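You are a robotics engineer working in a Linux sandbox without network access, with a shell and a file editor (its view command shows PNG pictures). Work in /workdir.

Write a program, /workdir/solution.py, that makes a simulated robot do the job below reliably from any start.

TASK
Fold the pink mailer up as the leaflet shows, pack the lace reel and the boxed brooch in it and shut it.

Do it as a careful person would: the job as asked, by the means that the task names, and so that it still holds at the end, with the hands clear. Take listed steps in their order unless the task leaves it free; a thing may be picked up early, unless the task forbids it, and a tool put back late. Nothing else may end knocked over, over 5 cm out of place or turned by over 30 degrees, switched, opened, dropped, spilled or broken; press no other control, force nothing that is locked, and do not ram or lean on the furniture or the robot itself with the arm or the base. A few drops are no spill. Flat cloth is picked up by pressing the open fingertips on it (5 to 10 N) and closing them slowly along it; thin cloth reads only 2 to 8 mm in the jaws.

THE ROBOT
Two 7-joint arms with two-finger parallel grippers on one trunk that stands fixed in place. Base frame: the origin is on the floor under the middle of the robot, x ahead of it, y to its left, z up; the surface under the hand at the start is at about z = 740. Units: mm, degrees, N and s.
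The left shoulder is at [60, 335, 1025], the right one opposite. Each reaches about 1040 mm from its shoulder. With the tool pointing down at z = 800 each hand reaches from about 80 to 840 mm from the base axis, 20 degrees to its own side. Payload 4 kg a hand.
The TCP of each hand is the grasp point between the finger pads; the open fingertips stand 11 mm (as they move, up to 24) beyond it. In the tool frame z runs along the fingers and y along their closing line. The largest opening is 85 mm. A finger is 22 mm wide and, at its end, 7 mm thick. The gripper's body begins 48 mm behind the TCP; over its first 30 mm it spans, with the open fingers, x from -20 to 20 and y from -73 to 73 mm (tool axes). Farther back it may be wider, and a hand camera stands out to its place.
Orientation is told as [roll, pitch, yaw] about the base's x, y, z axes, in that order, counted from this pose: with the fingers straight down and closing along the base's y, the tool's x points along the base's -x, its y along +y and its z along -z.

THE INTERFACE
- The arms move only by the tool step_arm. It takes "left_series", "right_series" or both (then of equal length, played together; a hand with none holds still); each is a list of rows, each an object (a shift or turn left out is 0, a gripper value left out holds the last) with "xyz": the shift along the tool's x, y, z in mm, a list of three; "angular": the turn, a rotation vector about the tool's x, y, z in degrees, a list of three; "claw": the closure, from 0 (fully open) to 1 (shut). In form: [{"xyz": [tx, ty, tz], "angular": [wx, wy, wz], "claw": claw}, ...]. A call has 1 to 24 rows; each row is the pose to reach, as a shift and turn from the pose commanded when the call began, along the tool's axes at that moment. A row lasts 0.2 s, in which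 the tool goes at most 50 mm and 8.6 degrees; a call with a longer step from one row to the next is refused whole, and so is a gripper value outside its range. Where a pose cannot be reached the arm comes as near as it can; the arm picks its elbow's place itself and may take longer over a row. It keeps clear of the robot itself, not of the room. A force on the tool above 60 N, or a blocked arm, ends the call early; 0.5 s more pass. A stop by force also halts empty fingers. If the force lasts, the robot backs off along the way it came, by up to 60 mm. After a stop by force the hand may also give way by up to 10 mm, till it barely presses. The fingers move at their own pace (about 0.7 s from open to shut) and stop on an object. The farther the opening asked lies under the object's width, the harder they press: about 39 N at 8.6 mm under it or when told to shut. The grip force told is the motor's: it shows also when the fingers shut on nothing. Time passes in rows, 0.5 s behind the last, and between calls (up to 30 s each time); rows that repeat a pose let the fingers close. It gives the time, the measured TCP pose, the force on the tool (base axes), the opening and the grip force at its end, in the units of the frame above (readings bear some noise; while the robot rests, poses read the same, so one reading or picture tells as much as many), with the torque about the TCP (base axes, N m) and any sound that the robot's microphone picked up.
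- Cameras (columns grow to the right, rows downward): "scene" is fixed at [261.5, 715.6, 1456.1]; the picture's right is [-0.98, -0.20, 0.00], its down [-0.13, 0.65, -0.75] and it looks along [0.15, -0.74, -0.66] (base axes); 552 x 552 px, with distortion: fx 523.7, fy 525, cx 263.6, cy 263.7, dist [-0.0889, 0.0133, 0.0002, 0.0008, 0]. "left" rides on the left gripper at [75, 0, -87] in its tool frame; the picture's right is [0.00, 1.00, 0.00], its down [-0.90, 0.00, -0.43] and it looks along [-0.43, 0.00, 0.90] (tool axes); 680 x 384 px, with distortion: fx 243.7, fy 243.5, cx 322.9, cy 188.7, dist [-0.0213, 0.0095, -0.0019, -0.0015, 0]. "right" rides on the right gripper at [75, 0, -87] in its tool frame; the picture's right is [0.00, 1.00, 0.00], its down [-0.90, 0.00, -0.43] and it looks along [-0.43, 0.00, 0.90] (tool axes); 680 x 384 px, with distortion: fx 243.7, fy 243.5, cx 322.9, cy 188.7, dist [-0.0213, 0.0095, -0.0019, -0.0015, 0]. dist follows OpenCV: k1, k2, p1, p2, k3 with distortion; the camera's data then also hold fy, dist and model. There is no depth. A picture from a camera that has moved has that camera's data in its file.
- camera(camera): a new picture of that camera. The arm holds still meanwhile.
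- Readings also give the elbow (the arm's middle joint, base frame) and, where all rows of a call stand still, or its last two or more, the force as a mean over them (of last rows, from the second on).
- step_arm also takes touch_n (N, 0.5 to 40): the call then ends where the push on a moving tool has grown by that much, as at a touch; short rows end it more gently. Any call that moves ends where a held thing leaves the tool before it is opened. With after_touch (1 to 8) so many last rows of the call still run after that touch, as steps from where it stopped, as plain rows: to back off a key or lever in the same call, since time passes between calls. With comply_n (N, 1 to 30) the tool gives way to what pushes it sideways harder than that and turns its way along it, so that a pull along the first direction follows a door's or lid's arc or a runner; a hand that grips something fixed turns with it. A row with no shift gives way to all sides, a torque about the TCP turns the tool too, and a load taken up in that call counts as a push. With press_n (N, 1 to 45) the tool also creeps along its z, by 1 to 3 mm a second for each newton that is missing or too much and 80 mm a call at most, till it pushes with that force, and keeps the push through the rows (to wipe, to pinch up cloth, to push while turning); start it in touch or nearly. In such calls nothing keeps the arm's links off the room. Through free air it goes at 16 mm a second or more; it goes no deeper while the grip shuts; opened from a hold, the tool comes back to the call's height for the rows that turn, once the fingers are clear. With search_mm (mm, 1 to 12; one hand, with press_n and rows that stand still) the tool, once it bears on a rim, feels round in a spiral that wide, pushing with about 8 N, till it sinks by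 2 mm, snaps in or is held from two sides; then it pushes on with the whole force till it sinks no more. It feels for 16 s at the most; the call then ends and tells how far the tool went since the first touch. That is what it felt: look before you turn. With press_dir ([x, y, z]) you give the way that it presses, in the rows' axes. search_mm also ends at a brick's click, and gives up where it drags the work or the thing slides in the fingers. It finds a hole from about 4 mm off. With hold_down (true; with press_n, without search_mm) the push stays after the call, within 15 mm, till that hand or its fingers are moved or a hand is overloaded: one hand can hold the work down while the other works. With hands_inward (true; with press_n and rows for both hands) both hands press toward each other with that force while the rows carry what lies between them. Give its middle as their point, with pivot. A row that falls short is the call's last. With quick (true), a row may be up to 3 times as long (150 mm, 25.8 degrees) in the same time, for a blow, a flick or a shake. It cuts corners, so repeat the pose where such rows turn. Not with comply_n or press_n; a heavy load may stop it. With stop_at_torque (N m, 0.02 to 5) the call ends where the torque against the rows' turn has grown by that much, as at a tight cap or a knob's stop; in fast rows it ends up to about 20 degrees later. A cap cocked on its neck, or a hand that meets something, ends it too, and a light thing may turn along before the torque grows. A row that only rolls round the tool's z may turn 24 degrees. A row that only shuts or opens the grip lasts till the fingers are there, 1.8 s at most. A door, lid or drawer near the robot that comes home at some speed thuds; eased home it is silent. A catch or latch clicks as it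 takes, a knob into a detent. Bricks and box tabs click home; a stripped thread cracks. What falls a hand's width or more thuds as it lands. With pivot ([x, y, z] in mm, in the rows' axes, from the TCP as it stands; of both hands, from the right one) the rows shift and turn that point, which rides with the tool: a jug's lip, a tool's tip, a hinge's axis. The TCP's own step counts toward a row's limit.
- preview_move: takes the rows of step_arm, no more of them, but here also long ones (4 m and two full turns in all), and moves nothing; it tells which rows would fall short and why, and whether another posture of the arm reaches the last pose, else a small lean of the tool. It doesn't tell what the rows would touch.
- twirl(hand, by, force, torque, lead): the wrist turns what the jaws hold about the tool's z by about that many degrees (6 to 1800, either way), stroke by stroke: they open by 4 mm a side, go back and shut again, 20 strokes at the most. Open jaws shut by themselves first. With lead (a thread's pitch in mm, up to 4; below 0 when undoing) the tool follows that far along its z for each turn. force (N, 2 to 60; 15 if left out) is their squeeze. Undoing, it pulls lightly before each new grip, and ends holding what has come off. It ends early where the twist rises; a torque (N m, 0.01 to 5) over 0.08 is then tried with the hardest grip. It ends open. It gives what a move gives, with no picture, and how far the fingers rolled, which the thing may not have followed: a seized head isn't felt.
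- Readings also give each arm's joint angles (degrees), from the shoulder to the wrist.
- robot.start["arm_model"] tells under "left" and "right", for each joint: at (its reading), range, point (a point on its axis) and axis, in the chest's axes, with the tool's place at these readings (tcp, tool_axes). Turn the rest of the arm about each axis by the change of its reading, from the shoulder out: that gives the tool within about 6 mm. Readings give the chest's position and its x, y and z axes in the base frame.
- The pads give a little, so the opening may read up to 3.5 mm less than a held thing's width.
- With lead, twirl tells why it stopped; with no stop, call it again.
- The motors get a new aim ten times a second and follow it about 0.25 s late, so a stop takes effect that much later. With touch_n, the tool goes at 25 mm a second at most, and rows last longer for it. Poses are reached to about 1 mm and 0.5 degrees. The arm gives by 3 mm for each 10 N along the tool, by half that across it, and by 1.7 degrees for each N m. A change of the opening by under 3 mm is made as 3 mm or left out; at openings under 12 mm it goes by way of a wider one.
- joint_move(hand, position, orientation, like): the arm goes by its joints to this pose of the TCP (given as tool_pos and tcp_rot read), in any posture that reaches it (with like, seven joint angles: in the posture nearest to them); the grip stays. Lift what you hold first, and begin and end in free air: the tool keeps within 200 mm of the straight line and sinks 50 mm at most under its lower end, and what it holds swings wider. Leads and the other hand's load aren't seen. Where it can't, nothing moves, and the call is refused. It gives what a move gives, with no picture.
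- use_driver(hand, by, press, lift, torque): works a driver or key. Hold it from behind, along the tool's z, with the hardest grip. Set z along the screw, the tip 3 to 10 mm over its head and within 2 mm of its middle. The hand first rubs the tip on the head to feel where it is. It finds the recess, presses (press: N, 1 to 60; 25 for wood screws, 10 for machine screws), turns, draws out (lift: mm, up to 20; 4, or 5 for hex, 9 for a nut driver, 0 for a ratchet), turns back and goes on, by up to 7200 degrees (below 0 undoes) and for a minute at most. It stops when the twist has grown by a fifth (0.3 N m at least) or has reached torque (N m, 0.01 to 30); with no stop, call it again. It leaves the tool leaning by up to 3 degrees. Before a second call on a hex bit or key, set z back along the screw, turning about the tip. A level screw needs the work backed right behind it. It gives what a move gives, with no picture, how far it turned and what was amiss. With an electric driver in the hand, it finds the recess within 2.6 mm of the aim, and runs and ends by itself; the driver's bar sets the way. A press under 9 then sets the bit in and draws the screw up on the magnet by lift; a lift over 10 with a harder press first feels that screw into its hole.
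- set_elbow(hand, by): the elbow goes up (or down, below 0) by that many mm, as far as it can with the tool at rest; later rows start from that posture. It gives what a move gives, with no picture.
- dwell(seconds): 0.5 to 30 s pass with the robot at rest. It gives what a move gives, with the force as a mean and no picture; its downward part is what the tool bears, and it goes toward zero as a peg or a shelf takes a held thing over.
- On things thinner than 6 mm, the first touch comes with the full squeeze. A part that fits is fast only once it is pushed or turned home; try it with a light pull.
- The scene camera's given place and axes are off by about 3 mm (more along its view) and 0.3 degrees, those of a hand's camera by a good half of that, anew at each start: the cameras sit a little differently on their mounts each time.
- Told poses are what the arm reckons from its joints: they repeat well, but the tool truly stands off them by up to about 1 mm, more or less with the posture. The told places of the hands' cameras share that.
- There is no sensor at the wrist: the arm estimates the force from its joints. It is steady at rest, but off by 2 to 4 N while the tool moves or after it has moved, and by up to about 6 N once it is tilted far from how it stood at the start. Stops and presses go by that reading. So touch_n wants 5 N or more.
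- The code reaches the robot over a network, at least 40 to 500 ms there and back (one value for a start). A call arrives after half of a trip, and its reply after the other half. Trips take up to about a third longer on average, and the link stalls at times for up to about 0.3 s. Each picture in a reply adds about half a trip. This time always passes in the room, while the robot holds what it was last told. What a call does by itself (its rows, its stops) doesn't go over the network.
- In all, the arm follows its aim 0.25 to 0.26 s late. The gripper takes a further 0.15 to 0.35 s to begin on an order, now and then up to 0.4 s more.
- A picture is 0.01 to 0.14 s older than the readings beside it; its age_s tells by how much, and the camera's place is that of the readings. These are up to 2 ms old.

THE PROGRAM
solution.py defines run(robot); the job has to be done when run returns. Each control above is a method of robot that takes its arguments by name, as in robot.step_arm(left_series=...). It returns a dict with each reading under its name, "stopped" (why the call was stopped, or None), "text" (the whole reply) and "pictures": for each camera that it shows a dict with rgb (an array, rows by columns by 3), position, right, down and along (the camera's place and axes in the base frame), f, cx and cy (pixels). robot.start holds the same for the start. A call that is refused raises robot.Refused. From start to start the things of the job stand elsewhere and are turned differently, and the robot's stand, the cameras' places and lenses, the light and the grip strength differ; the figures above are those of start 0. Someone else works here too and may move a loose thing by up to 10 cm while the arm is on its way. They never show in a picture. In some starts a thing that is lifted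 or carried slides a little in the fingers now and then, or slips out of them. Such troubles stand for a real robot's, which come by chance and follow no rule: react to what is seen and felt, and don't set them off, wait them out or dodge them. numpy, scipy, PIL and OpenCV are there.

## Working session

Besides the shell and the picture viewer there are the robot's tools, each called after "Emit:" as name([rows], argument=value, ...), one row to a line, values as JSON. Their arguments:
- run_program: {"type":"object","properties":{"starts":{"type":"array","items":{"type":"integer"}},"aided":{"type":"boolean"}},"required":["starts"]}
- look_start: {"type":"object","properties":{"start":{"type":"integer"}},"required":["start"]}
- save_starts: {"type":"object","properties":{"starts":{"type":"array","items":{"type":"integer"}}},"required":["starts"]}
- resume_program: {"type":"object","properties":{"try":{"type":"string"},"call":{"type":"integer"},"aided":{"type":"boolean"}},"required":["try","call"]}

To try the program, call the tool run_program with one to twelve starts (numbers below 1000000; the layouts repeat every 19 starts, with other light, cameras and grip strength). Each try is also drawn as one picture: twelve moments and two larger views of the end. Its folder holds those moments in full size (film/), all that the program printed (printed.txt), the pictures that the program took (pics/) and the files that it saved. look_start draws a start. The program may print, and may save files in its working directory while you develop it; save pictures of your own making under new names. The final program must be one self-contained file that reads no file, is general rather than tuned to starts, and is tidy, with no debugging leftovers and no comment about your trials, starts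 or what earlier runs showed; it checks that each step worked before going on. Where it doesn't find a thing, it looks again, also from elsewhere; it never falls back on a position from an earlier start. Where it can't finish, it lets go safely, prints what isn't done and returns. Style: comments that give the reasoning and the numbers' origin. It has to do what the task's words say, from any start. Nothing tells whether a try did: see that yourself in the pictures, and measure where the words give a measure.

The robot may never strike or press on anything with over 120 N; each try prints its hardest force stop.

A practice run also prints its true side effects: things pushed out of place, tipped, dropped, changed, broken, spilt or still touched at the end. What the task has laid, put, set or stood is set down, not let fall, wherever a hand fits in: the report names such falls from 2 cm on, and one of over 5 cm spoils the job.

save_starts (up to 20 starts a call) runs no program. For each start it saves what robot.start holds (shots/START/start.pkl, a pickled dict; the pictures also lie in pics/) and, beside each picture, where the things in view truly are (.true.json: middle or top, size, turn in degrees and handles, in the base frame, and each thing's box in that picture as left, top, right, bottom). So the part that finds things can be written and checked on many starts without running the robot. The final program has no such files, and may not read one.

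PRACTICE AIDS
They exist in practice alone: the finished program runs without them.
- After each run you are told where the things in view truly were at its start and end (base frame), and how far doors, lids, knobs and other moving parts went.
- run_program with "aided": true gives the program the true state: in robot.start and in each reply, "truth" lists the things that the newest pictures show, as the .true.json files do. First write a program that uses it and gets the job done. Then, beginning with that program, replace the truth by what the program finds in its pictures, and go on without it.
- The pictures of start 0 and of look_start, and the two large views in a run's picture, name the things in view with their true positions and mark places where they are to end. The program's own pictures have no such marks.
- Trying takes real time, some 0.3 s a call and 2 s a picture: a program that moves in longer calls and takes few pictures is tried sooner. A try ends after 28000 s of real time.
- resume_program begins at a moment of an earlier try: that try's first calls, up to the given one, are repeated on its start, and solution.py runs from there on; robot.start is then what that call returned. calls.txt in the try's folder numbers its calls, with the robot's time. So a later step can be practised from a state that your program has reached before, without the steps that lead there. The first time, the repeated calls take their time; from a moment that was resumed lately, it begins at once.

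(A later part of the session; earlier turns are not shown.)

```bash
cd /workdir; cat src/p5_fold.py
```

```text
    # -- The back wall and the front wall -----------------------------------------------------------

    def lifting(self, x, z, lean):
        """Waypoint of the lifter's shut fingers, with the tips' edge that faces the card at x, z.
        They lean back, so that the card's edge rests on them, and stay clear of its thumb notch."""
        return self.frame.tip((x, self.lifter * 26, z), ry(-lean) @ DOWN, at=(-11, 0, TIP))

    def holding(self, x, y, z, slant=(52, 90, 8)):
        """Waypoint of the other hand's shut fingers, z above the table and y to their own side."""
        s = -self.lifter
        return self.frame.touch((x, s * y, z), UP, from_side(s, *slant))

    def crease_back(self):
        """Hold the back wall down, swing the base up by the overhanging edge, and tip the blank
        back on its base: the back wall and the lid then stand off the table."""
        arms, lifter, holder = self.arms, self.lifter, -self.lifter
        reach = END_X + 113.5  # from the back crease to the front edge

        def under_edge(angle, lean):  # 20 mm deep, and 3 mm into the card so that it grips
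            x = END_X - reach * cos(angle) + 20 * sin(lean) / cos(lean) + 3
            return self.lifting(x, reach * sin(angle) - 20, lean)

        def on_face(angle, lean):
            return self.lifting(END_X - 146 * cos(angle) - CARD / 2 * sin(angle), 146 * sin(angle), lean)

        def on_top(angle, radius=140):
            place = (END_X + 4 - radius * cos(angle), lifter * 26, radius * sin(angle) + 4)
            return self.frame.tip(place, DOWN, at=(11, 0, TIP))

        behind = (45, 0, 40)  # the hand stays 13 mm behind the base as that swings up
        arms.move({holder: [self.holding(92, y, z, behind) for y, z in ((60, 60), (10, 25), (10, 5))],
                   lifter: [self.lifting(x, z, 12) for x, z in ((-128, 50), (-122, 25), (-119, -20))]})
        arms.press(holder, 20)
        arms.move({lifter: [under_edge(*stop) for stop in ((0, 12), (4, 12), (10, 12), (20, 14), (32, 18))]}, mm=25)
        arms.move({lifter: [under_edge(45, 22), *(on_face(angle, 24) for angle in (60, 75, 88, 96, 96, 96, 96)),
                            on_face(80, 20), on_face(62, 16), on_face(45, 12), self.lifting(-75, 165, 0)]})
        arms.move({holder: [self.holding(92, 40, 35, behind), self.holding(60, 150, 130)],
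                   lifter: [self.lifting(-75, 165, 0), on_top(70, 165)]})
        arms.move({lifter: [*(on_top(angle) for angle in (56, 42, 28, 14, 3)), self.lifting(-60, 130, 0)]})
        self.angles['back'] = 40
        return self.sight(HAND, {'back': 10, 'lid': 5, 'front': 5}).angles['back'] > 22

    def fold_front(self):
        """Hold the base down and bend the front wall far over. Its ears land on the side walls and
        are bent outward, which takes about 17 N."""
        arms, lifter, holder = self.arms, self.lifter, -self.lifter

        def under_edge(angle):
            return self.lifting(-END_X - 62 * cos(angle) + 9, 62 * sin(angle) - 20, 12)

        def on_face(angle, rise=80, radius=52, deeper=0):
            place = vec(-END_X - radius * cos(angle), lifter * 26, CARD / 2 + radius * sin(angle) - deeper)
            return self.frame.touch(place, (-sin(angle), 0, -cos(angle)), ry(-8) @ from_side(lifter, rise, 90), CARD / 2)

        arms.move({holder: [self.holding(24, y, z) for y, z in ((60, 60), (15, 25), (15, 5))],
                   lifter: [self.lifting(x, z, 12) for x, z in ((-120, 60), (-122, 20), (-119, -20))]})
        arms.press(holder, 30)
        arms.move({lifter: [under_edge(angle) for angle in (0, 0, 8, 16, 26, 38, 50)]}, mm=20)
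        arms.move({lifter: [on_face(65, 90, 44), on_face(80, 88, 48), on_face(100, 85, 50), on_face(120),
                            on_face(140, 78, deeper=2)]}, mm=25)
        arms.move({lifter: [on_face(152, 78, deeper=8), on_face(160, 78, deeper=10)]}, mm=6)
        arms.wait(3)
        arms.move({lifter: [*(on_face(angle) for angle in (150, 130, 110, 90, 70)),
                            self.frame.tip((-85, lifter * 26, 90), from_side(lifter, 80, 90)),
                            self.frame.tip((-20, lifter * 130, 140), from_side(lifter, 60, 45), 50)]})
        self.angles.update({'front': 92, ('front ear', LEFT): -42, ('front ear', RIGHT): -42})
        return self.sight([lifter], {'front': 15, 'back': 10}).angles['front'] > 70

    def pinched(self, s):
        """Shut the jaws, and tell whether one thickness of card is between them."""
        self.arms.move({s: [(None, None, 0)] * 5})
        return 1.5 < self.arms.gap(s) < 5

    def bear_down(self, s, newtons=20):
        """Press the mailer on the table by a pinched wall. The pads slide from about the grip force
        on, unless a fingertip stands on the base. The push tips the hand up by a degree, which
        would lift the far side, so the hand dips against that."""
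        if self.arms.pose(s)[0][2] > TABLE_Z + 30:
            newtons = min(newtons, 0.65 * self.arms.squeeze(s))
        self.arms.press(s, newtons, turn=rx(s * newtons / 18))

    def hold_back_wall(self):
        """Slide the open jaws over the back wall's flat ear, raise the wall and pinch it. That hand
        then holds the mailer, and keeps the wall square, which the side wall needs to roll over.
        The inner fingertip stands on the base; at this slant the hand's body just clears the side
        flap, and its camera the wing."""
        arms, s, holder = self.arms, self.lifter, -self.lifter

        def astride(angle, x, y, gap, z=32):
            axes = ry(90 - angle) @ from_side(s, 23)
            return self.frame.tip((END_X + x, s * y, z), axes, gap, at=(0, 0, tip_reach(gap)))

        arms.move({s: [self.frame.tip((20, s * 150, 120), from_side(s, 45, 15), 50),
                       self.frame.tip((76, s * 170, 90), from_side(s, 30, -18), 50), astride(70, 28, 150, 50)],
                   holder: [self.holding(20, 18, 14), self.holding(-24, 30, 12), self.holding(-24, 30, 4)]})
        arms.press(holder, 20)
        arms.move({s: [astride(70, 28, 90, 50)]})
        arms.move({s: [astride(74, 5, 88, 50), astride(80, -12, 76, 50), astride(90, -21, 66, 50)]}, mm=15)
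        arms.move({s: [astride(90, -14, 66, 34, 24), astride(90, -6, 66, 18, 17), astride(90, 0, 66, 0, 13)]})
        if not self.pinched(s):
            arms.grip(s, 50)
            arms.move({s: [astride(90, 0, 150, 50)]})
            self.sight([s], {'back': 10})
            return False
        arms.move({holder: [self.holding(-22, 60, 60), self.frame.tip((20, holder * 150, 130), from_side(holder, 45, 45, 8))]})
        self.angles['back'] = 90
        return True

    def move_in(self):
        """Drag the mailer from the edge to where both wrists have room to come from the sides."""
        arms, s, old = self.arms, self.lifter, self.frame
        self.frame = Frame(max(np.polyval(self.edge, old.y) + 120, 430), old.y, 0)
        position, axes = arms.pose(s)
        end = self.frame.point(old.local(position)), self.frame.axes @ old.axes.T @ axes
        arms.move({s: [(position + vec(0, 0, 1.5), axes, 0), (end[0] + vec(0, 0, 1.5), end[1], 0), (*end, 0)],
                   -s: [(None, None, 0), self.side_post(-s)]}, mm=30)
        self.bear_down(s)
        self.sight([-s], {'front': 10, 'lid': 5})
        return 1.5 < arms.gap(s) < 5

    # -- Ears and side walls ------------------------------------------------------------------------

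    def side_post(self, s):
        """Waypoint from which this hand's camera sees the whole mailer."""
        return self.frame.tip((-10, s * 215, 100), from_side(s, 40, 0, -8))

    def mind_elbow(self, s):
        """At the side post, take up the posture again if the elbow has wandered off."""
        if np.abs(np.subtract(self.arms.joints(s), POSTURE_SIDE))[[2, 5]].max() > 18:
            self.arms.take_posture(s, self.side_post(s), POSTURE_SIDE)

    def swing_flap(self, s, end, crease_y, z, axes, peak, start_x=84, longer=0, hold=0):
        """Carry a flap of the wall at this end (+1 back, -1 front) round its upright crease with the
        shut fingers, and go out the same way: farther out, its tip would catch on the pads.
        A crease yields to 5 N, so more than that at the peak tells that the fingers got stuck."""
        arms = self.arms

        def at(x, y, higher=0):
            return self.frame.tip((end * x, s * y, z + higher), axes)

        def behind(angle):
            radius = longer + np.interp(angle, (10, 85, 110, 165), (35, 30, 39, 39))
            place = (end * (END_X + 1 - radius * sin(angle)), s * (crease_y + radius * cos(angle)), z)
            return self.frame.touch(place, (end * cos(angle), s * sin(angle), 0), axes, CARD / 2)

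        angles = [angle for angle in (10, 35, 60, 85, 110, 130, 150) if angle < peak] + [peak]
        arms.move({s: [at(start_x, 150, 11), at(start_x - 2, 112), *map(behind, angles)]}, mm=30)
        free = arms.load(s) < 14
        if hold:
            arms.wait(hold)
        arms.move({s: [*(behind(angle) for angle in angles[:3:-1] + [100]), at(21, crease_y + 26), at(21, 145, 8)]}, mm=30)
        return free

    def poking(self, s, x):
        """Waypoints that push the ear at x in to 100 degrees. It then rests at the top of its
        friction's range; under 75 degrees its foot would stand on the side wall and lock it."""
        return [self.frame.tip((x, s * y, z), from_side(s, 28)) for y, z in ((135, 22), (100, 17), (81, 17), (135, 22))]

    def fold_ears(self, s):
        """The ears are pushed at their feet: higher up, the push would tip their wall."""
        arms = self.arms
        self.mind_elbow(s)
        for name, end, swing, start_x in (('back ear', 1, -16, 84), ('front ear', -1, 10, 112)):
            if self.angles.get((name, s), 0) < 60:
                free = self.swing_flap(s, end, EAR_Y, 16.5, from_side(s, 28, 0, swing), 165, start_x, hold=0.5)
                self.angles[name, s] = 84 if free else 45
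                if not free:
                    break
        arms.move({s: [self.side_post(s)]})
        ears = [(name, s) for name in ('back ear', 'front ear')]
        seen = self.sight([s], {'front': 3, **{ear: 15 for ear in ears if self.angles[ear] > 60}})
        if any(seen.angles[ear] < 60 for ear in ears):
            return False
        # The hand has brushed the back ear while at the front one. And until the first side wall
        # is up, the front wall isn't held and has sunk back a little.
        stops = ((-84, 130), (-84, 66), (-66, 66), (-60, 66), (-60, 66), (-74, 66), (-74, 150)) if s != self.lifter else ()
        arms.move({s: [self.frame.tip((20, s * 150, 40), from_side(s, 28)), *self.poking(s, 20),
                       *(self.frame.tip((x, s * y, 42), from_side(s, 28)) for x, y in stops)]})
        self.angles['front'] = 90
        return True

    def raise_side(self, s):
        """The holder tips the mailer so that a finger gets under the side flap. The finger raises
        it till the outer wall lies on the ears, and goes on to break the crease at the wall's top."""
        arms, holder = self.arms, -s

        def at(y, z, rise):
            return self.frame.tip((-22, s * y, z), from_side(s, rise))

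        def behind(angle, radius, rise, slope):
            """At this angle and radius about the foot crease, against card of this slope."""
            place = (-22, s * (SIDE_Y + radius * cos(angle)), CARD / 2 + radius * sin(angle))
            return self.frame.touch(place, (0, s * sin(slope), -cos(slope)), from_side(s, rise), CARD / 2)

        # It tips about its far edge, the other side's wall or flat flap, and so by 50 mm at the near one.
        far, tilt = (SIDE_Y, 10) if self.angles.get(('outer', holder), 0) else (214, 6.7)
        position, axes = arms.pose(holder)
        pivot, turn = self.frame.point((0, holder * far, 0)), self.frame.axes @ rx(s * tilt) @ self.frame.axes.T
        tipped = pivot + turn @ (position + vec(0, 0, 1) - pivot), turn @ axes, 0
        arms.move({s: [at(236, 70, 36), at(228, 26, 33)], holder: [tipped]}, deg=3)
        arms.move({s: [at(194, 12, 33)]})
        arms.move({holder: [(position - vec(0, 0, 1), axes, 0)]}, deg=3)
        self.bear_down(holder)
        arms.move({s: [behind(*stop) for stop in ((25, 101, 30, 40), (40, 99, 28, 60), (55, 97, 30, 80),
                                                  (70, 95, 35, 95), (85, 93, 40, 110), (100, 91, 45, 130),
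                                                  (112, 88, 50, 150), (120, 80, 60, 170), (125, 70, 65, 190))]}, mm=20)
        arms.move({s: [at(55, 85, 60), at(90, 95, 50), at(140, 90, 42), self.side_post(s)]})
        self.angles.update({('outer', s): 47, ('top', s): 45})
        seen = self.sight_creases(s, {('outer', s): 10, ('top', s): 10, ('inner', s): 5})
        if seen['outer', s] < 15:
            arms.move({s: [self.frame.tip((0, s * 140, 60), from_side(s, 28)), *self.poking(s, 20), *self.poking(s, -20),
                           self.frame.tip((0, s * 140, 60), from_side(s, 28)), self.side_post(s)]})
        return seen['outer', s] > 25 and seen['top', s] > 20

    def roll_side(self, s):
        """One open finger raises the outer wall again, the other rolls the inner wall over the
        ears; then the jaws shut on the double wall, and a push on its top sends the tab home."""
        arms, upright = self.arms, ry(-15) @ DOWN  # the lean keeps the hand off the lid

        def outer_finger(y, z, rise, gap):
            axes = ry(-15) @ from_side(s, rise, 90)
            return self.frame.tip((-5, s * y, z), axes, gap, at=(0, s * gap / 2, tip_reach(gap)))

        def above(x, y, z, gap=0):
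            return self.frame.tip((x, s * y, z), upright, gap)

        clicks = arms.clicks
        arms.move({s: [self.side_post(s)]})
        self.mind_elbow(s)
        arms.move({s: [outer_finger(205, 50, 38, 50)]})
        arms.move({s: [outer_finger(y, z, 38, 50) for y, z in ((195, 38), (165, 42), (135, 46), (110, 47), (86, 46))]}, mm=30)
        arms.move({s: [outer_finger(85.5, *stop) for stop in ((44, 60, 50), (38, 75, 45), (32, 90, 40), (27, 90, 34))]}, mm=20)
        arms.move({s: [outer_finger(85, 25, 90, 22)] * 2 + [above(-5, 80, 23)] * 5}, mm=20)
        rolled = 6 < arms.gap(s) < 13  # outer wall, ear and inner wall
        arms.move({s: [above(-5, 78, 23, 30)] * 3 + [above(-25, 78, 90, 30)]})
        if rolled:
            arms.move({s: [above(-10, 78, 95)] * 2 + [above(0, 78, 72)]})
            arms.press(s, 14, rows=8, hold=False)
            if arms.clicks == clicks:
                arms.press(s, 24, rows=6, hold=False)
            arms.move({s: [above(-10, 76, 100)]})
        self.angles.update({('outer', s): 90, ('top', s): 90, ('inner', s): 90})
        return rolled and arms.clicks > clicks

    def change_hands(self):
        """The free hand pinches the front wall, and the other lets go of the back wall."""
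        arms, s = self.arms, -self.lifter

        def astride(y, z):
            return self.frame.tip((-END_X - 1, s * y, z), from_side(s, 60), 35)

        arms.move({s: [self.frame.tip((-30, s * 75, 125), from_side(s, 70, 45), 35), astride(44, 80), astride(20, 36)]})
        if not self.pinched(s):
            arms.grip(s, 35)
            arms.move({s: [astride(50, 90), self.side_post(s)]})
            self.sight([s], {'front': 10})
            return False
        self.bear_down(s)
        arms.release(-s, 30)
        arms.move({-s: [self.frame.tip((54, -s * 150, 38), from_side(-s, 23), 30), self.side_post(-s)]})
        self.sight([-s], {('front ear', -s): 10})
        return True
```

```bash
cd /workdir; cat src/p6_pack.py src/p7_run.py
```

```text
    def let_go_of_box(self):
        arms, s = self.arms, -self.lifter
        arms.release(s, 35)
        arms.move({s: [self.frame.tip((-52, s * 50, 90), from_side(s, 60), 35), self.side_post(s)],
                   -s: [(None, None, None), self.side_post(-s)]})
        seen = self.sight(HAND, {'lid': 5, **{('outer', s): 5 for s in HAND}})
        self.closer = self.hand_for(self.items['round'])
        return all(abs(seen.angles['outer', s] - 90) < 12 for s in HAND)

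    # -- Packing ----------------------------------------------------------------------------------

    def hand_for(self, item):
        return LEFT if self.frame.local(item.origin)[1] > 0 else RIGHT

    def plan_grasp(self, shape):
        """(hand, Frame of the thing turned to the jaws, lean) with room for the wrist and the hand.

        The jaws close across the box. The reel goes to the back of it, so that hand leans away
        from the lid. The last joint's range lets a hand turn inward only."""
        item = self.items[shape]
        s, mailer = self.hand_for(item), rim_points(self.frame, self.angles)
        if shape == 'round':
            choices = [(s * yaw, 17) for yaw in range(0, 181, 15)]
        else:
            choices = [(s * ((s * item.yaw + 20) % 90 - 20 + more), lean) for lean in (0, 10) for more in (0, 90)]

        def want(choice):
            position, axes, _ = waypoint = self.gripping(Frame(item.x, item.y, choice[0]), shape, choice[1], 0, 0)
            hand = position + HAND_CORNERS @ axes.T
            clearance = np.linalg.norm(hand[:, None] - mailer, axis=2).min()
            return max(ROOM[0] + 10 - wrist_room(s, waypoint), 0) + 2 * max(25 - clearance, 0)

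        yaw, lean = min(choices, key=want)
        return s, Frame(item.x, item.y, yaw), lean

    @staticmethod
    def gripping(place, shape, lean, z, gap, tilt=0):
        """Waypoint of the jaws round a thing that is z above this place. The tilt is about its lower
        edge on the side that the hand then leans to."""
        tips = vec(GRIP_X[shape], 0, 5 + 11 * sin(lean))  # their lowest corner 5 mm up the thing
        edge = vec(0, -np.sign(tilt) * ITEM_WIDTH / 2, 0)
        return place.tip(edge + rx(tilt) @ (tips - edge) + vec(0, 0, z), rx(tilt) @ ry(-lean) @ DOWN, gap,
                         at=(0, 0, tip_reach(ITEM_WIDTH)))

    def spot_item(self, s, shape):
        """Whether this hand's camera shows the thing where it was; else note where it is now."""
        view, item = self.arms.view(s), self.items[shape]
        score, place = fit_item(view, item.x, item.y, TABLE_Z + ITEM_HEIGHT, shape, reach=50)
        if score < ITEM_SCORE:
            place = find_items([view]).get(shape) or self.search_item(shape)
            self.items[shape] = place
            return False
        self.items[shape] = place
        return place.offset(item)[0] < 12

    def search_item(self, shape):
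        """Look over the table from above, from several places."""
        arms = self.arms
        arms.move({s: [(vec(*arms.aim[s][0][:2], 1000), None, 85)] for s in HAND})
        for x, y in SURVEY:
            arms.move({s: [(vec(x, self.frame.y / 2 + s * y, 1030), ry(18) @ DOWN, 85)] for s in HAND})
            place = find_items([arms.view(s) for s in HAND]).get(shape)
            if place:
                return place
        raise Failed('the %s is not to be seen' % ITEM_NAME[shape])

    def pick_up(self, shape):
        """Returns the hand that holds the thing, its place and the hand's lean; None if it failed."""
        arms = self.arms
        for z in (110, 45):  # it may have been moved meanwhile: look from above, and again from close by
            if z > 100:
                s, place, lean = self.plan_grasp(shape)
            arms.move({s: [self.gripping(place, shape, lean, z, 85)]})
            if not self.spot_item(s, shape):
                arms.move({s: [(arms.aim[s][0] + vec(0, 0, max(110 - z, 0)), None, 85)]})
                return None
            item = self.items[shape]
            place = Frame(item.x, item.y, place.yaw + (wrap(item.yaw - place.yaw, 90) if shape == 'square' else 0))
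        arms.move({s: [self.gripping(place, shape, lean, 28, 85)]})
        if arms.move({s: [self.gripping(place, shape, lean, 0, 85)]}, touch_n=10):
            arms.move({s: [(None, None, 44)] * 5})
            if abs(arms.gap(s) - 53) < 4:
                return s, place, lean
            arms.grip(s, 85)
        arms.move({s: [self.gripping(place, shape, lean, 110, 85)]})
        return None

    def pack(self, shape):
        """The hand's links are wider than the box leaves room for beside a wall, so the thing is
        tilted, set down on its inner edge and let go. It is carried low for as long as it can be."""
        arms = self.arms
        held = self.pick_up(shape)
        if not held:
            return False
        s, place, lean = held
        side = self.closer if shape == 'round' else -self.closer
        x, y = SLOT[shape]

        def over_slot(z, gap, back=0, inward=0):
            return self.gripping(self.frame.shifted(x - back, side * (y - inward)), shape, lean, CARD + 0.5 + z, gap, side * 17)

        beside = self.frame.shifted(-20, s * 215)
        try:
            arms.move({s: [self.gripping(place, shape, lean, 15, 44), self.gripping(beside, shape, lean, 18, 44),
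                           self.gripping(self.frame.shifted(-20, s * 135), shape, lean, 78, 44),
                           over_slot(75, 44, 12, 15), over_slot(40, 44, 4, 8), over_slot(14, 44)]}, carrying=True)
            arms.move({s: [over_slot(0, 44)]}, carrying=True, touch_n=8)
        except Slipped:
            self.items[shape] = Frame(*arms.pose(s)[0][:2], 0)
            if abs(self.frame.local(arms.pose(s)[0])[1]) > SIDE_Y:
                arms.move({s: [(arms.pose(s)[0] + vec(0, 0, 80), None, 85)]})
                return False
        arms.release(s, 62)
        arms.move({s: [(arms.aim[s][0] + vec(0, 0, 20), None, 62), over_slot(55, 62, 0, 8), over_slot(110, 62, 20, 8),
                       self.frame.tip((0, 0, 125), DOWN, 85)]})
        found = self.find_in_box(s, shape)
        arms.move({s: [self.frame.tip((-20, s * 140, 140), from_side(s, 70, 45), 85), self.side_post(s)]})
        return found

    def find_in_box(self, s, shape):
        score, place = fit_item(self.arms.view(s), *self.frame.origin[:2], TABLE_Z + CARD + ITEM_HEIGHT, shape, reach=50)
        if score > 0.4:
            self.items[shape] = place
        return score > 0.4

    # -- The lid ------------------------------------------------------------------------------------
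    #
    # It has no catch: only the tuck flap's spring against the front wall keeps it shut. So that
    # flap is bent no farther than it takes to enter, and is held from its first bend until it is in.

    def hold_lid(self):
        """Slide the open jaws over a flat wing and pinch the upright lid."""
        arms, s = self.arms, -self.closer
        arms.move({side: [self.side_post(side)] for side in HAND})
        for side in HAND:
            self.mind_elbow(side)
        self.sight(HAND, {'lid': 5})

        def astride(y):
            return self.frame.tip((END_X + 0.8, s * y, 115), from_side(s, 10), 36)

        arms.move({s: [astride(160), astride(59)]})
        if not self.pinched(s):
            arms.grip(s, 36)
            arms.move({s: [astride(160)]})
            return False
        self.bear_down(s, 15)
        return True

    def hold_wing(self):
        """Fold the other wing square and pinch it flat on the lid, as a handle to swing the lid by."""
        arms, s = self.arms, self.closer

        def astride(x, y, gap):
            return self.frame.tip((x, s * y, 125), from_side(s, 14, 0, 3), gap, at=(0, 0, tip_reach(gap)))

        arms.move({s: [self.frame.tip((40, s * 180, 125), from_side(s, 20, 0, -16))]})
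        self.swing_flap(s, 1, WING_Y, 118, from_side(s, 10, 0, -16), 140, longer=2)
        arms.move({s: [astride(40, 135, 50)] * 3 + [astride(40, 90, 50), astride(40, 52, 50)]}, mm=20)
        arms.move({s: [astride(44, 52, 36), astride(48, 52, 20)] + [astride(51, 52, 0)] * 5})
        if not 4.5 < arms.gap(s) < 14:  # lid and wing, with the crease's bulge
            arms.grip(s, 36)
            arms.move({s: [astride(44, 160, 36)]})
            return False
        self.bear_down(s, 15)
        self.angles['wing', s] = 175
        return True

    def fold_wing(self):
        arms, s = self.arms, -self.closer
        if arms.gap(s) > 1:
            arms.release(s, 30)
            arms.move({s: [self.frame.tip((END_X + 0.8, s * 150, 120), from_side(s, 10), 30)]})
        self.swing_flap(s, 1, WING_Y, 118, from_side(s, 10, 0, -16), 172, longer=2, hold=1.5)
        self.angles['wing', s] = 96
        arms.move({s: [self.frame.tip((-10, s * 200, 150), from_side(s, 30, 0, -8))]})
        return self.sight_creases(s, {('wing', s): 15})['wing', s] > 80

    def on_lid(self, lid, off=CARD / 2):
        """Waypoint of the free hand's shut, upright fingers on the lid's outside, near its front."""
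        return self.frame.touch(HINGE + 78 * leaning(lid), leaning(lid - 90), DOWN, off)

    def tuck_shows(self, s, lid):
        """Whether this hand's camera shows card where the tuck flap's end is if it has sprung out."""
        view = self.arms.view(s)
        spots = HINGE + LID * leaning(lid) + 42 * leaning(lid + 60) + np.outer(np.arange(-40, 41, 5), (0, 1, 0))
        return view.sample(view.pink, view.project(self.frame.point(spots))[None]).mean() > 0.5

    def tuck_in(self):
        """One hand swings the lid while the other bends the tuck flap and leads it in behind the
        front wall; that hand then takes the lid over. It pushes close to the pinch, or the box
        would twist in the jaws."""
        arms, s, guide = self.arms, self.closer, -self.closer
        position, axes = arms.pose(s)

        def swung(lid):
            pivot, turn = self.frame.point(HINGE), self.frame.axes @ ry(-lid) @ self.frame.axes.T
            return pivot + turn @ (position - pivot) - vec(0, 0, 1), turn @ axes, 0

        def on_tuck(lid, tuck, radius=38, off=CARD / 2):
            place = HINGE + LID * leaning(lid) + radius * leaning(lid + tuck) + vec(0, s * 15, 0)
            return self.frame.touch(place, leaning(lid + tuck - 90), DOWN, off)

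        def swing(*stops, deg):
            """Returns the weight that both hands then put on the box."""
            arms.move({s: [swung(stop[0]) for stop in stops], guide: [on_tuck(*stop) for stop in stops]}, deg=deg)
            return arms.force(s)[2] + arms.force(guide)[2]

        arms.move({guide: [self.frame.tip((20, guide * 170, 230), from_side(guide, 70, 45))]})
        # The flap's tip clears the front wall from 106 degrees on; the box gives way by a few more.
        for bend in (114, 120, 126):
            arms.move({guide: [self.frame.tip((60, guide * 30, 250), DOWN), on_tuck(0, 0, 85, 14), on_tuck(0, 0, off=14),
                               *(on_tuck(0, tuck) for tuck in (0, 20, 45, 70, 92))]}, mm=30)
            before = swing((8, 95, 42), (20, 98, 46), (35, 106, 48), (48, bend, 48), deg=5)
            for lid, stops in ((62, [(57, bend, 48), (62, bend - 2, 42)]), (65, [(65, bend - 5, 36)])):
                landed = swing(*stops, deg=3) > before + 7  # on the wall's top, it adds 10 N or more
                if landed:
                    break
            arms.move({guide: [on_tuck(lid, 108, 30, 12), on_tuck(lid, 108, -40, 12), self.on_lid(lid, 35)]})
            if not landed and not self.tuck_shows(guide, lid):
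                break
            arms.move({guide: [self.frame.tip((0, guide * 30, 260), DOWN)]})
            arms.move({s: [swung(lid) for lid in (45, 30, 15, 0)]}, deg=6)
        else:
            return False
        arms.move({guide: [self.on_lid(67)]})
        arms.release(s, 16)
        arms.move({s: [(arms.aim[s][0] + self.frame.axes @ vec(-8, s * 90, 14), None, 16)]}, mm=20)
        return True

    def shut_lid(self):
        """Press the lid home, and wait while its crease takes the set."""
        arms, s = self.arms, -self.closer
        above = self.frame.tip((-20, s * 140, 160), from_side(s, 70, 45))
        if self.frame.offset(Frame(*arms.aim[s][0][:2], 0))[0] > 120:
            arms.move({s: [above, self.on_lid(55, 40), self.on_lid(55, 10)]})
        arms.move({s: [self.on_lid(78), self.on_lid(88)]}, touch_n=12)
        arms.press(s, 10, rows=6, hold=False)
        arms.wait(3)
        arms.move({s: [self.on_lid(90, 15)]}, mm=4)
        arms.move({s: [self.on_lid(90, 70), above, self.side_post(s)], -s: [(None, None, 0)] + [self.side_post(-s)]})
        arms.wait(3)
        self.angles.update({'lid': 90, 'tuck': 90, ('wing', LEFT): 98, ('wing', RIGHT): 98})
        return self.sight(HAND, {'lid': 8}).angles['lid'] > 80

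    def clear_hands(self):
        self.arms.move({s: [self.frame.tip((-30, s * 230, 230), from_side(s, 65), 85)] for s in HAND})
        return True

    def give_up(self):
        """Set down what is carried, open the jaws, and draw the hands back along their fingers."""
        arms = self.arms
        for s in HAND:
            arms.settle(s)
            if abs(arms.gap(s) - 53) < 4 and arms.squeeze(s) > 10:
                arms.move({s: [(arms.aim[s][0] - vec(0, 0, 110), None, None)]}, touch_n=8)
            arms.release(s, min(arms.gap(s) + 12, 85))
            back = arms.aim[s][0] - 80 * arms.aim[s][1][:, 2]
            arms.move({s: [(back, None, None), (vec(*back[:2], max(back[2], TABLE_Z + 200)), None, None)]}, touch_n=20)

    def pack_reel(self):
        return self.pack('round')

    def pack_brooch(self):
        return self.pack('square')

    def first_ears(self):
        return self.fold_ears(-self.lifter)

    def first_raise(self):
        return self.raise_side(-self.lifter)

    def first_roll(self):
        return self.roll_side(-self.lifter)

    def second_ears(self):
        return self.fold_ears(self.lifter)

    def second_raise(self):
        return self.raise_side(self.lifter)

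    def second_roll(self):
        return self.roll_side(self.lifter)


# (step, tries, what it does). A step tells whether it worked and can be begun again if it didn't.
STEPS = (
    (Job.survey, 1, 'find the blank and the two things'),
    (Job.place_blank, 1, 'bring the blank to the edge of the table'),
    (Job.crease_back, 3, 'crease the back wall'),
    (Job.fold_front, 3, 'fold the front wall up'),
    (Job.hold_back_wall, 3, 'fold the back wall up'),
    (Job.move_in, 1, 'move the mailer from the edge'),
    (Job.first_ears, 3, 'fold the first ears in'),
    (Job.first_raise, 3, 'raise the first side wall'),
    (Job.first_roll, 4, 'roll the first side wall over'),
    (Job.change_hands, 3, 'change hands'),
    (Job.second_ears, 3, 'fold the other ears in'),
    (Job.second_raise, 3, 'raise the other side wall'),
    (Job.second_roll, 4, 'roll the other side wall over'),
    (Job.let_go_of_box, 1, 'check the box'),
    (Job.pack_reel, 6, 'pack the lace reel'),
    (Job.pack_brooch, 6, 'pack the boxed brooch'),
    (Job.hold_lid, 3, 'take the lid'),
    (Job.hold_wing, 3, 'fold the first wing'),
    (Job.fold_wing, 3, 'fold the other wing'),
    (Job.tuck_in, 1, 'lead the tuck flap in'),
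    (Job.shut_lid, 2, 'shut the lid'),
    (Job.clear_hands, 1, 'clear the hands'),
)


def run(robot):
    job = Job(robot)
    for number, (step, tries, _) in enumerate(STEPS):
        try:
            if not any(step(job) for _ in range(tries)):
                raise Failed('its check failed')
        except (Failed, robot.Refused) as trouble:
            print('Could not %s: %s.' % (STEPS[number][2], trouble))
            print('Not done: %s.' % '; '.join(what for _, _, what in STEPS[number:]))
            with contextlib.suppress(Failed, robot.Refused):
                job.give_up()
            return
    print('The mailer is folded, packed and shut.')
```

```bash
cd /workdir; cat dev/harness.py; dev/L 062_start35 | head -120
```

```text
# ======================= development harness (not part of the final program) =======================
import pickle, sys, traceback, time as _time, base64
np.set_printoptions(suppress=True, precision=1, linewidth=250)
_LOG = open('log.txt', 'w')
def log(*a): print(*a, file=_LOG, flush=True)
TRUTH, RECORD, JOINTS = {}, [], []
SHORT = {'front':'fw','back':'bw','lid':'l','tuck':'tf','back ear':'be','front ear':'fe','wing':'lw','outer':'ow','top':'wt','inner':'iw'}
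def short(n): return SHORT[n] if isinstance(n,str) else ('l' if n[1]>0 else 'r')+SHORT[n[0]]
def true_angles(): return {''.join(w[0] for w in n.split()[2:]): t['now'] for n, t in TRUTH.items() if 'now' in t}
def true_pose():
    m = TRUTH.get('pink mailer')
    return None if not m else vec(m['centre'][0], m['centre'][1], wrap(m['yaw'] + 90))
class Spy:
    def __init__(s, robot, n0): s.r, s.start, s.Refused, s.n, s.arms, s.prev, s.where = robot, robot.start, robot.Refused, n0, None, {}, ''; s.see(robot.start)
    def see(s, o):
        for t in o.get('truth') or []: TRUTH[t['name']] = t
    def __getattr__(s, name):
        def call(**kw):
            o = getattr(s.r, name)(**kw); s.n += 1; s.see(o)
            fr = [f for f in traceback.extract_stack()[:-1] if f.name not in ('move','play','view','<listcomp>','<dictcomp>','sight','wait','grip','press','call','release','pinched','bear_down','sight_creases','tuck_shows')][-1]
            if name == 'camera':
                RECORD.append((s.n, kw['camera'], {k: dict(v) for k, v in TRUTH.items()})); return o
            JOINTS.append((s.n, name, kw, {k: v for k, v in o.items() if k not in ('pictures', 'truth')}))
            A = true_angles(); ch = ' '.join('%s=%.0f' % (k, v) for k, v in sorted(A.items()) if abs(v - s.prev.get(k, 0)) >= 1.5)
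            s.prev.update({k: v for k, v in A.items() if abs(v - s.prev.get(k, 0)) >= 1.5})
            txt = ''
            for h in HAND:
                if HAND[h] + '_series' in kw or name != 'step_arm':
                    e = np.linalg.norm(vec(*o[HAND[h] + '_tool_pos']) - s.arms.aim[h][0])
                    txt += ' %s F%d,%d,%d e%.0f g%.0f' % (HAND[h][0], *np.round(o[HAND[h] + '_force']), e, o[HAND[h] + '_finger_gap'])
                    if 'press_n' in kw: txt += ' z%.1f G%d' % (o[HAND[h] + '_tool_pos'][2] - 740, o[HAND[h] + '_finger_force'])
                    if wrist_room(h, s.arms.aim[h]) < 256: txt += ' NEAR'
                    J, E = np.round(o[HAND[h] + '_joint angles']).astype(int), o[HAND[h] + '_elbow']
                    if abs(E[1]) > 600 or E[2] < 900: txt += ' ELBOW%d,%d' % (E[1], E[2])
                    if J[5] > 0 or J[5] < -114 or max(abs(J[4]), abs(J[6])) > 172 or name == 'joint_move' and kw['hand'] == HAND[h]: txt += ' J%s' % J
            txt += ''.join(' TEXT ' + l[:170] for l in o['text'].splitlines() if ':' not in l[:20] and 'joints allow' not in l and 'still pressing' not in l and not o.get('stopped'))
            m = TRUTH.get('pink mailer'); tp = true_pose()
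            where = '' if tp is None else '[%d %d %d t%d]' % (*tp, m.get('tilt', 0))
            where, s.where = ('' if where == getattr(s, 'where', '') else where), where
            log('%d t%.0f %s:%d%s' % (s.n, o['time'], fr.name[:12], fr.lineno, txt), where, ch,
                ('HEARD %s' % o['heard']) if o.get('heard') else '', ('STOP %s' % o['stopped'][:80]) if o.get('stopped') else '')
            return o
        return call
def describe(job, seen):
    tp, A = true_pose(), true_angles(); f = seen.frame
    e = vec(f.x, f.y, f.yaw) - (0 if tp is None else tp); e[2] = wrap(e[2])
    log('   sight', e, '+-', vec(*[seen.spread[k] for k in ('x','y','yaw')]), 'n%d' % seen.support,
        ' '.join('%s %.0f(%.0f)' % (short(k), seen.angles[k], A.get(short(k), np.nan)) for k in seen.spread if k not in ('x','y','yaw')))
_sight = Job.sight
def sight(self, *a, **k):
    RECORD.append(('sight', (self.frame.x, self.frame.y, self.frame.yaw), dict(self.angles), a, k, dict(self.arms.mounts)))
    seen = _sight(self, *a, **k); describe(self, seen); return seen
Job.sight = sight
_sc = Job.sight_creases
def sight_creases(self, s, free):
    r = _sc(self, s, free); A = true_angles()
    log('   creases', ' '.join('%s %.0f(%.0f)' % (short(k), r[k], A.get(short(k), np.nan)) for k in free)); return r
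Job.sight_creases = sight_creases
_ts = Job.tuck_shows
def tuck_shows(self, s, lid):
    r = _ts(self, s, lid); log('   tuck_shows', r); return r
Job.tuck_shows = tuck_shows
_fit = fit_item
def fit_item(view, x, y, z, shape, reach=14):
    r = _fit(view, x, y, z, shape, reach)
    if reach > 14: log('   fit', shape, '%.2f' % r[0], vec(r[1].x, r[1].y, r[1].yaw), TRUTH.get(ITEM_NAME[shape], {}).get('centre'))
    return r
def state(job):
    F = lambda f: f and (f.x, f.y, f.yaw)
    d = {k: v for k, v in job.__dict__.items() if k not in ('arms', 'start_views', 'frame', 'items')}
    return dict(d, frame=F(job.frame), items={k: F(v) for k, v in job.items.items()}, aim=dict(job.arms.aim), strained=set(job.arms.strained), mounts=job.arms.mounts, clicks=job.arms.clicks)
def restore(job, d):
    d = dict(d); job.arms.strained = d.pop('strained', set(HAND)); job.arms.aim, job.arms.mounts, job.arms.clicks = d.pop('aim'), d.pop('mounts'), d.pop('clicks')
    job.frame = Frame(*d.pop('frame')); job.items = {k: Frame(*v) for k, v in d.pop('items').items()}; job.__dict__.update(d)
def run(robot):
    spy = Spy(robot, FIRST_CALL); job = Job(spy); spy.arms = job.arms; STATES = {}
    if STATE: restore(job, pickle.loads(base64.b64decode(STATE)))
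    try:
        for name in RUN_STEPS:
            STATES[name] = (spy.n, pickle.dumps(state(job), 2)); pickle.dump(STATES, open('states.pkl', 'wb'))
            for attempt in range(max([n for f, n, _ in STEPS if f.__name__ == name] + [1])):
                if getattr(job, name)(): break
                log('!! %s did not work' % name)
            else: raise Failed(name)
            tp = true_pose(); f = job.frame
            log('== %s done; call %d; frame %s err %s' % (name, spy.n, vec(f.x, f.y, f.yaw), None if tp is None else vec(f.x, f.y, f.yaw) - tp))
            if name.startswith('pack') or name == 'shut_lid':
                for k, n in ITEM_NAME.items():
                    if n in TRUTH and tp is not None: log('   ', n, 'true', Frame(*tp).local(TRUTH[n]['centre']), TRUTH[n].get('yaw'), TRUTH[n].get('tilt'), 'seen', job.frame.local(job.items[k].origin), job.items[k].yaw)
            if name == 'survey': log('   edge', job.edge * (57, 1), {k: vec(v.x, v.y, v.yaw) for k, v in job.items.items()})
            if name == 'place_blank': log('   mounts', job.arms.mounts, 'lifter', job.lifter)
        STATES['end'] = (spy.n, pickle.dumps(state(job), 2)); pickle.dump(STATES, open('states.pkl', 'wb'))
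        log('ALL DONE', ' '.join('%s=%.0f' % kv for kv in sorted(true_angles().items())))
    except Exception:
        log(traceback.format_exc()[-700:]); print('FAILED', sys.exc_info()[1])
    pickle.dump(RECORD, open('record.pkl', 'wb')); pickle.dump(JOINTS, open('joints.pkl', 'wb'))
/workdir/runs/062_start35
1 t1 survey:673 l F1,1,0 e1 g85 J[-45  20 -75 101  20  74 145] r F1,-1,-1 e1 g85 J[  5  18 -37  92  11  74 136] [348 75 -9 t0]   
2 t12 take_posture:606 l F-1,1,-1 e58 g85 J[ 44  24  41  87 163 -93  -1] r F1,0,0 e1 g85 J[  5  18 -37  92  11  74 136]    
3 t24 take_posture:606 l F-1,1,1 e0 g85 r F2,0,0 e88 g85 J[ 43  24  40  86 164 -93  -2]    
   edge [ -0.2 230.9] {'round': array([331., 384.,   0.]), 'square': array([ 367., -293.,   21.])}
6 t30 place_blank:758 l F0,2,0 e1 g0 r F1,1,0 e1 g0    
9 t36 place_blank:766 l F0,2,1 e0 g0 r F1,-1,0 e0 g0 [319 30 2 t0]   
12 t42 calibrate_ca:777 l F-1,2,-1 e0 g0 r F1,2,0 e1 g0    
   mounts {1: array([-0.1,  3.6,  2.1,  0.1, -0. , -0.1]), -1: array([ 1. ,  1.7, -2.2,  0. , -0.2,  0.1])} lifter -1
15 t48 crease_back:814 l F-3,1,1 e2 g0 r F1,0,0 e0 g0 TEXT the right forearm leant on something, up to 4 N    
16 t49 crease_back:816 l F-7,6,21 e2 g0 z28.2 G12    
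17 t52 crease_back:817 r F-2,0,0 e1 g0 [329 29 2 t30] bw=30 fw=8  
18 t55 crease_back:818 r F1,0,0 e1 g0 [335 30 2 t42] bw=42 fw=1  
19 t58 crease_back:820 l F-1,1,-2 e4 g0 r F0,0,0 e1 g0 [333 31 2 t41] bw=40  
20 t61 crease_back:822 r F0,2,-1 e1 g0 [319 31 2 t0] bw=38  
   sight [ 2.8 -1.7 -0.1] +- [0.2 0.2 0.1] n245 bw 40(38) l -2(0) fw 5(1)
23 t65 fold_front:838 l F1,1,0 e0 g0 r F-1,1,0 e1 g0 TEXT the right forearm leant on something, up to 15 N    
24 t67 fold_front:840 l F-4,5,26 e4 g0 z24.3 G15    
25 t69 fold_front:841 r F-4,-1,1 e3 g0 [322 30 3 t0] fw=53  
26 t71 fold_front:842 r F-5,1,2 e3 g0  fw=137 lfe=-3 rfe=-3  
27 t73 fold_front:844 r F-7,-1,14 e7 g0  fw=160 lfe=-70 rfe=-70  
28 t77 fold_front:845 l F0,6,29 e8 g0 r F-6,-2,13 e7 g0 [322 29 3 t0] lfe=-77 rfe=-77  
29 t80 fold_front:846 r F2,1,0 e1 g50  fw=92 lfe=-42 rfe=-42  
   sight [ 1.7 -0.3  0.1] +- [0.3 0.4 0.1] n201 fw 94(92) bw 39(38)
31 t84 hold_back_wa:876 l F-1,2,6 e3 g0 r F3,0,2 e0 g50 [321 30 3 t0]   
32 t86 hold_back_wa:879 l F-2,3,20 e3 g0 z24.5 G16    
33 t87 hold_back_wa:880 r F3,1,0 e1 g50    
34 t89 hold_back_wa:881 r F6,-4,2 e2 g50  bw=82 rbe=5  
35 t91 hold_back_wa:882 r F0,-1,12 e6 g3 [320 30 3 t0] bw=89 rbe=0  
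36 t93 hold_back_wa:883 r F0,-1,12 e6 g3 [321 30 3 t0]   
37 t95 hold_back_wa:888 l F0,1,-1 e3 g0    
38 t98 move_in:898 l F0,1,1 e1 g0 r F3,1,3 e1 g3 [428 30 0 t0]   
39 t100 move_in:900 r F0,-3,21 e1 g3 z27.7 G16 [427 30 0 t0]   
   sight [ 1.8 -1.5  0.6] +- [0.5 0.5 0.2] n113 fw 94(92) l 3(0)
41 t105 swing_flap:930 l F-2,2,0 e1 g0 [427 29 1 t0] lbe=165  
42 t106 swing_flap:933 l F-2,3,-1 e1 g0 r F2,-1,19 e6 g3 [427 30 1 t0]   
43 t110 swing_flap:934 l F0,1,0 e1 g0  lbe=93  
44 t114 swing_flap:930 l F1,0,0 e1 g0 [431 27 1 t0] fw=82 lbe=97 lfe=160  
45 t115 swing_flap:933 l F1,0,1 e1 g0 r F5,-3,20 e7 g3 [431 28 1 t0]   
46 t118 swing_flap:934 l F-1,1,0 e2 g0  lbe=93 lfe=88  
47 t120 fold_ears:952 l F0,-1,1 e1 g0  fw=81  
   sight [ 0.8 -1.  -0.1] +- [0.3 0.5 0.1] n157 fw 81(81) lbe 83(93) lfe 84(88)
49 t125 fold_ears:960 l F0,2,0 e2 g0 [432 29 0 t0]   
50 t127 raise_side:983 l F0,2,0 e1 g0 r F3,1,1 e4 g3 [431 27 0 t8] bw=85 fw=92 riw=2 row=3 rwt=2  
51 t128 raise_side:984 l F1,1,1 e2 g0    
52 t130 raise_side:985 r F4,2,4 e1 g3 [432 29 0 t1] bw=90 liw=4 low=10 lwt=5 row=1  
53 t131 raise_side:986 r F-1,-2,20 e1 g3 z26.9 G17 [432 29 0 t0]   
54 t135 raise_side:987 l F-2,4,9 e6 g0 [431 28 1 t0] lfe=90 liw=24 low=90 lwt=69  
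55 t138 raise_side:990 l F1,0,-1 e1 g0 [431 29 1 t0] liw=9 lwt=33  
   creases low 46(90) lwt 41(33) liw 1(9)
57 t140 roll_side:1011 l F1,1,0 e2 g0    
58 t143 roll_side:1013 l F0,2,0 e2 g50  low=45  
59 t146 roll_side:1014 l F-1,5,0 e1 g51  liw=14 low=90 lwt=53  
60 t150 roll_side:1015 l F-1,7,6 e1 g36 [431 28 1 t0] liw=83 lwt=64 rbe=2  
61 t152 roll_side:1016 l F-1,5,4 e2 g9  lbe=90 liw=112 lwt=68  
62 t154 roll_side:1018 l F-2,3,0 e1 g30 [431 29 1 t0] lfe=88 liw=60 low=51 lwt=38  
63 t155 roll_side:1020 l F-1,2,0 e1 g0  liw=75 low=46 lwt=45  
64 t158 roll_side:1021 l F-3,1,12 e4 g0 z91.9 G16 [432 29 1 t0] liw=78  
65 t160 roll_side:1023 l F-5,1,24 e0 g0 z91.6 G12  lfe=89 liw=80 lwt=42  
66 t161 roll_side:1024 l F0,1,2 e9 g0  lfe=88 liw=62 lwt=38  
!! first_roll did not work
67 t165 roll_side:1011 l F-1,-1,-1 e1 g0    
68 t168 roll_side:1013 l F0,2,2 e1 g50  low=40  
69 t171 roll_side:1014 l F0,2,0 e1 g51  lfe=90 liw=60 low=90  
70 t175 roll_side:1015 l F-1,5,2 e2 g34  liw=96 lwt=54  
71 t178 roll_side:1016 l F-1,7,4 e3 g9  liw=117 lwt=62  
72 t179 roll_side:1018 l F-2,1,0 e1 g30  lfe=88 liw=65 low=52 lwt=38  
73 t181 roll_side:1020 l F2,2,2 e1 g0  liw=75 lwt=42  
74 t184 roll_side:1021 l F-4,4,14 e4 g0 z91.4 G11  liw=78  
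75 t186 roll_side:1023 l F-6,5,23 e0 g0 z91.1 G12  lfe=89 liw=81 lwt=39  
76 t187 roll_side:1024 l F0,2,1 e10 g0  lbe=91 lfe=88 liw=65 lwt=38  
!! first_roll did not work
77 t191 roll_side:1011 l F1,2,-1 e1 g0 [433 29 1 t0]   
78 t194 roll_side:1013 l F1,2,1 e1 g50    
79 t196 roll_side:1014 l F-1,4,-2 e1 g50  lfe=90 low=90  
80 t200 roll_side:1015 l F1,7,2 e3 g32 [432 29 1 t0] liw=99 lwt=53  
81 t202 roll_side:1016 l F0,8,4 e3 g9  lbe=90 liw=119 lwt=61  
82 t204 roll_side:1018 l F1,2,2 e1 g30  lfe=88 liw=68 low=52 lwt=38  
83 t206 roll_side:1020 l F-1,2,1 e1 g0  liw=75 lwt=41  
84 t208 roll_side:1021 l F-2,4,14 e4 g0 z91.2 G12  liw=78  
85 t210 roll_side:1023 l F-4,5,24 e0 g0 z90.9 G12  liw=81 lwt=39  
86 t212 roll_side:1024 l F-2,3,1 e9 g0  liw=68  
!! first_roll did not work
87 t215 roll_side:1011 l F1,1,-1 e1 g0 [433 29 1 t0]   
88 t219 roll_side:1013 l F-1,2,1 e1 g50    
89 t221 roll_side:1014 l F1,5,0 e1 g51 [432 29 1 t0] lfe=90 low=90 lwt=37  
90 t225 roll_side:1015 l F-2,5,3 e3 g33  liw=99 lwt=52  
91 t227 roll_side:1016 l F-1,8,0 e3 g9  liw=120 lwt=59  
92 t229 roll_side:1018 l F1,2,-1 e1 g30  lfe=88 liw=70 low=52 lwt=38  
93 t230 roll_side:1020 l F0,1,0 e0 g0  liw=76 lwt=40  
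94 t233 roll_side:1021 l F-3,0,14 e4 g0 z91.2 G11  liw=80  
95 t235 roll_side:1023 l F-5,1,24 e0 g0 z91.0 G11  liw=83 lwt=37  
96 t236 roll_side:1024 l F-1,2,0 e10 g0  liw=70  
!! first_roll did not work
Traceback (most recent call last):
<run_path>.Failed: first_roll
```

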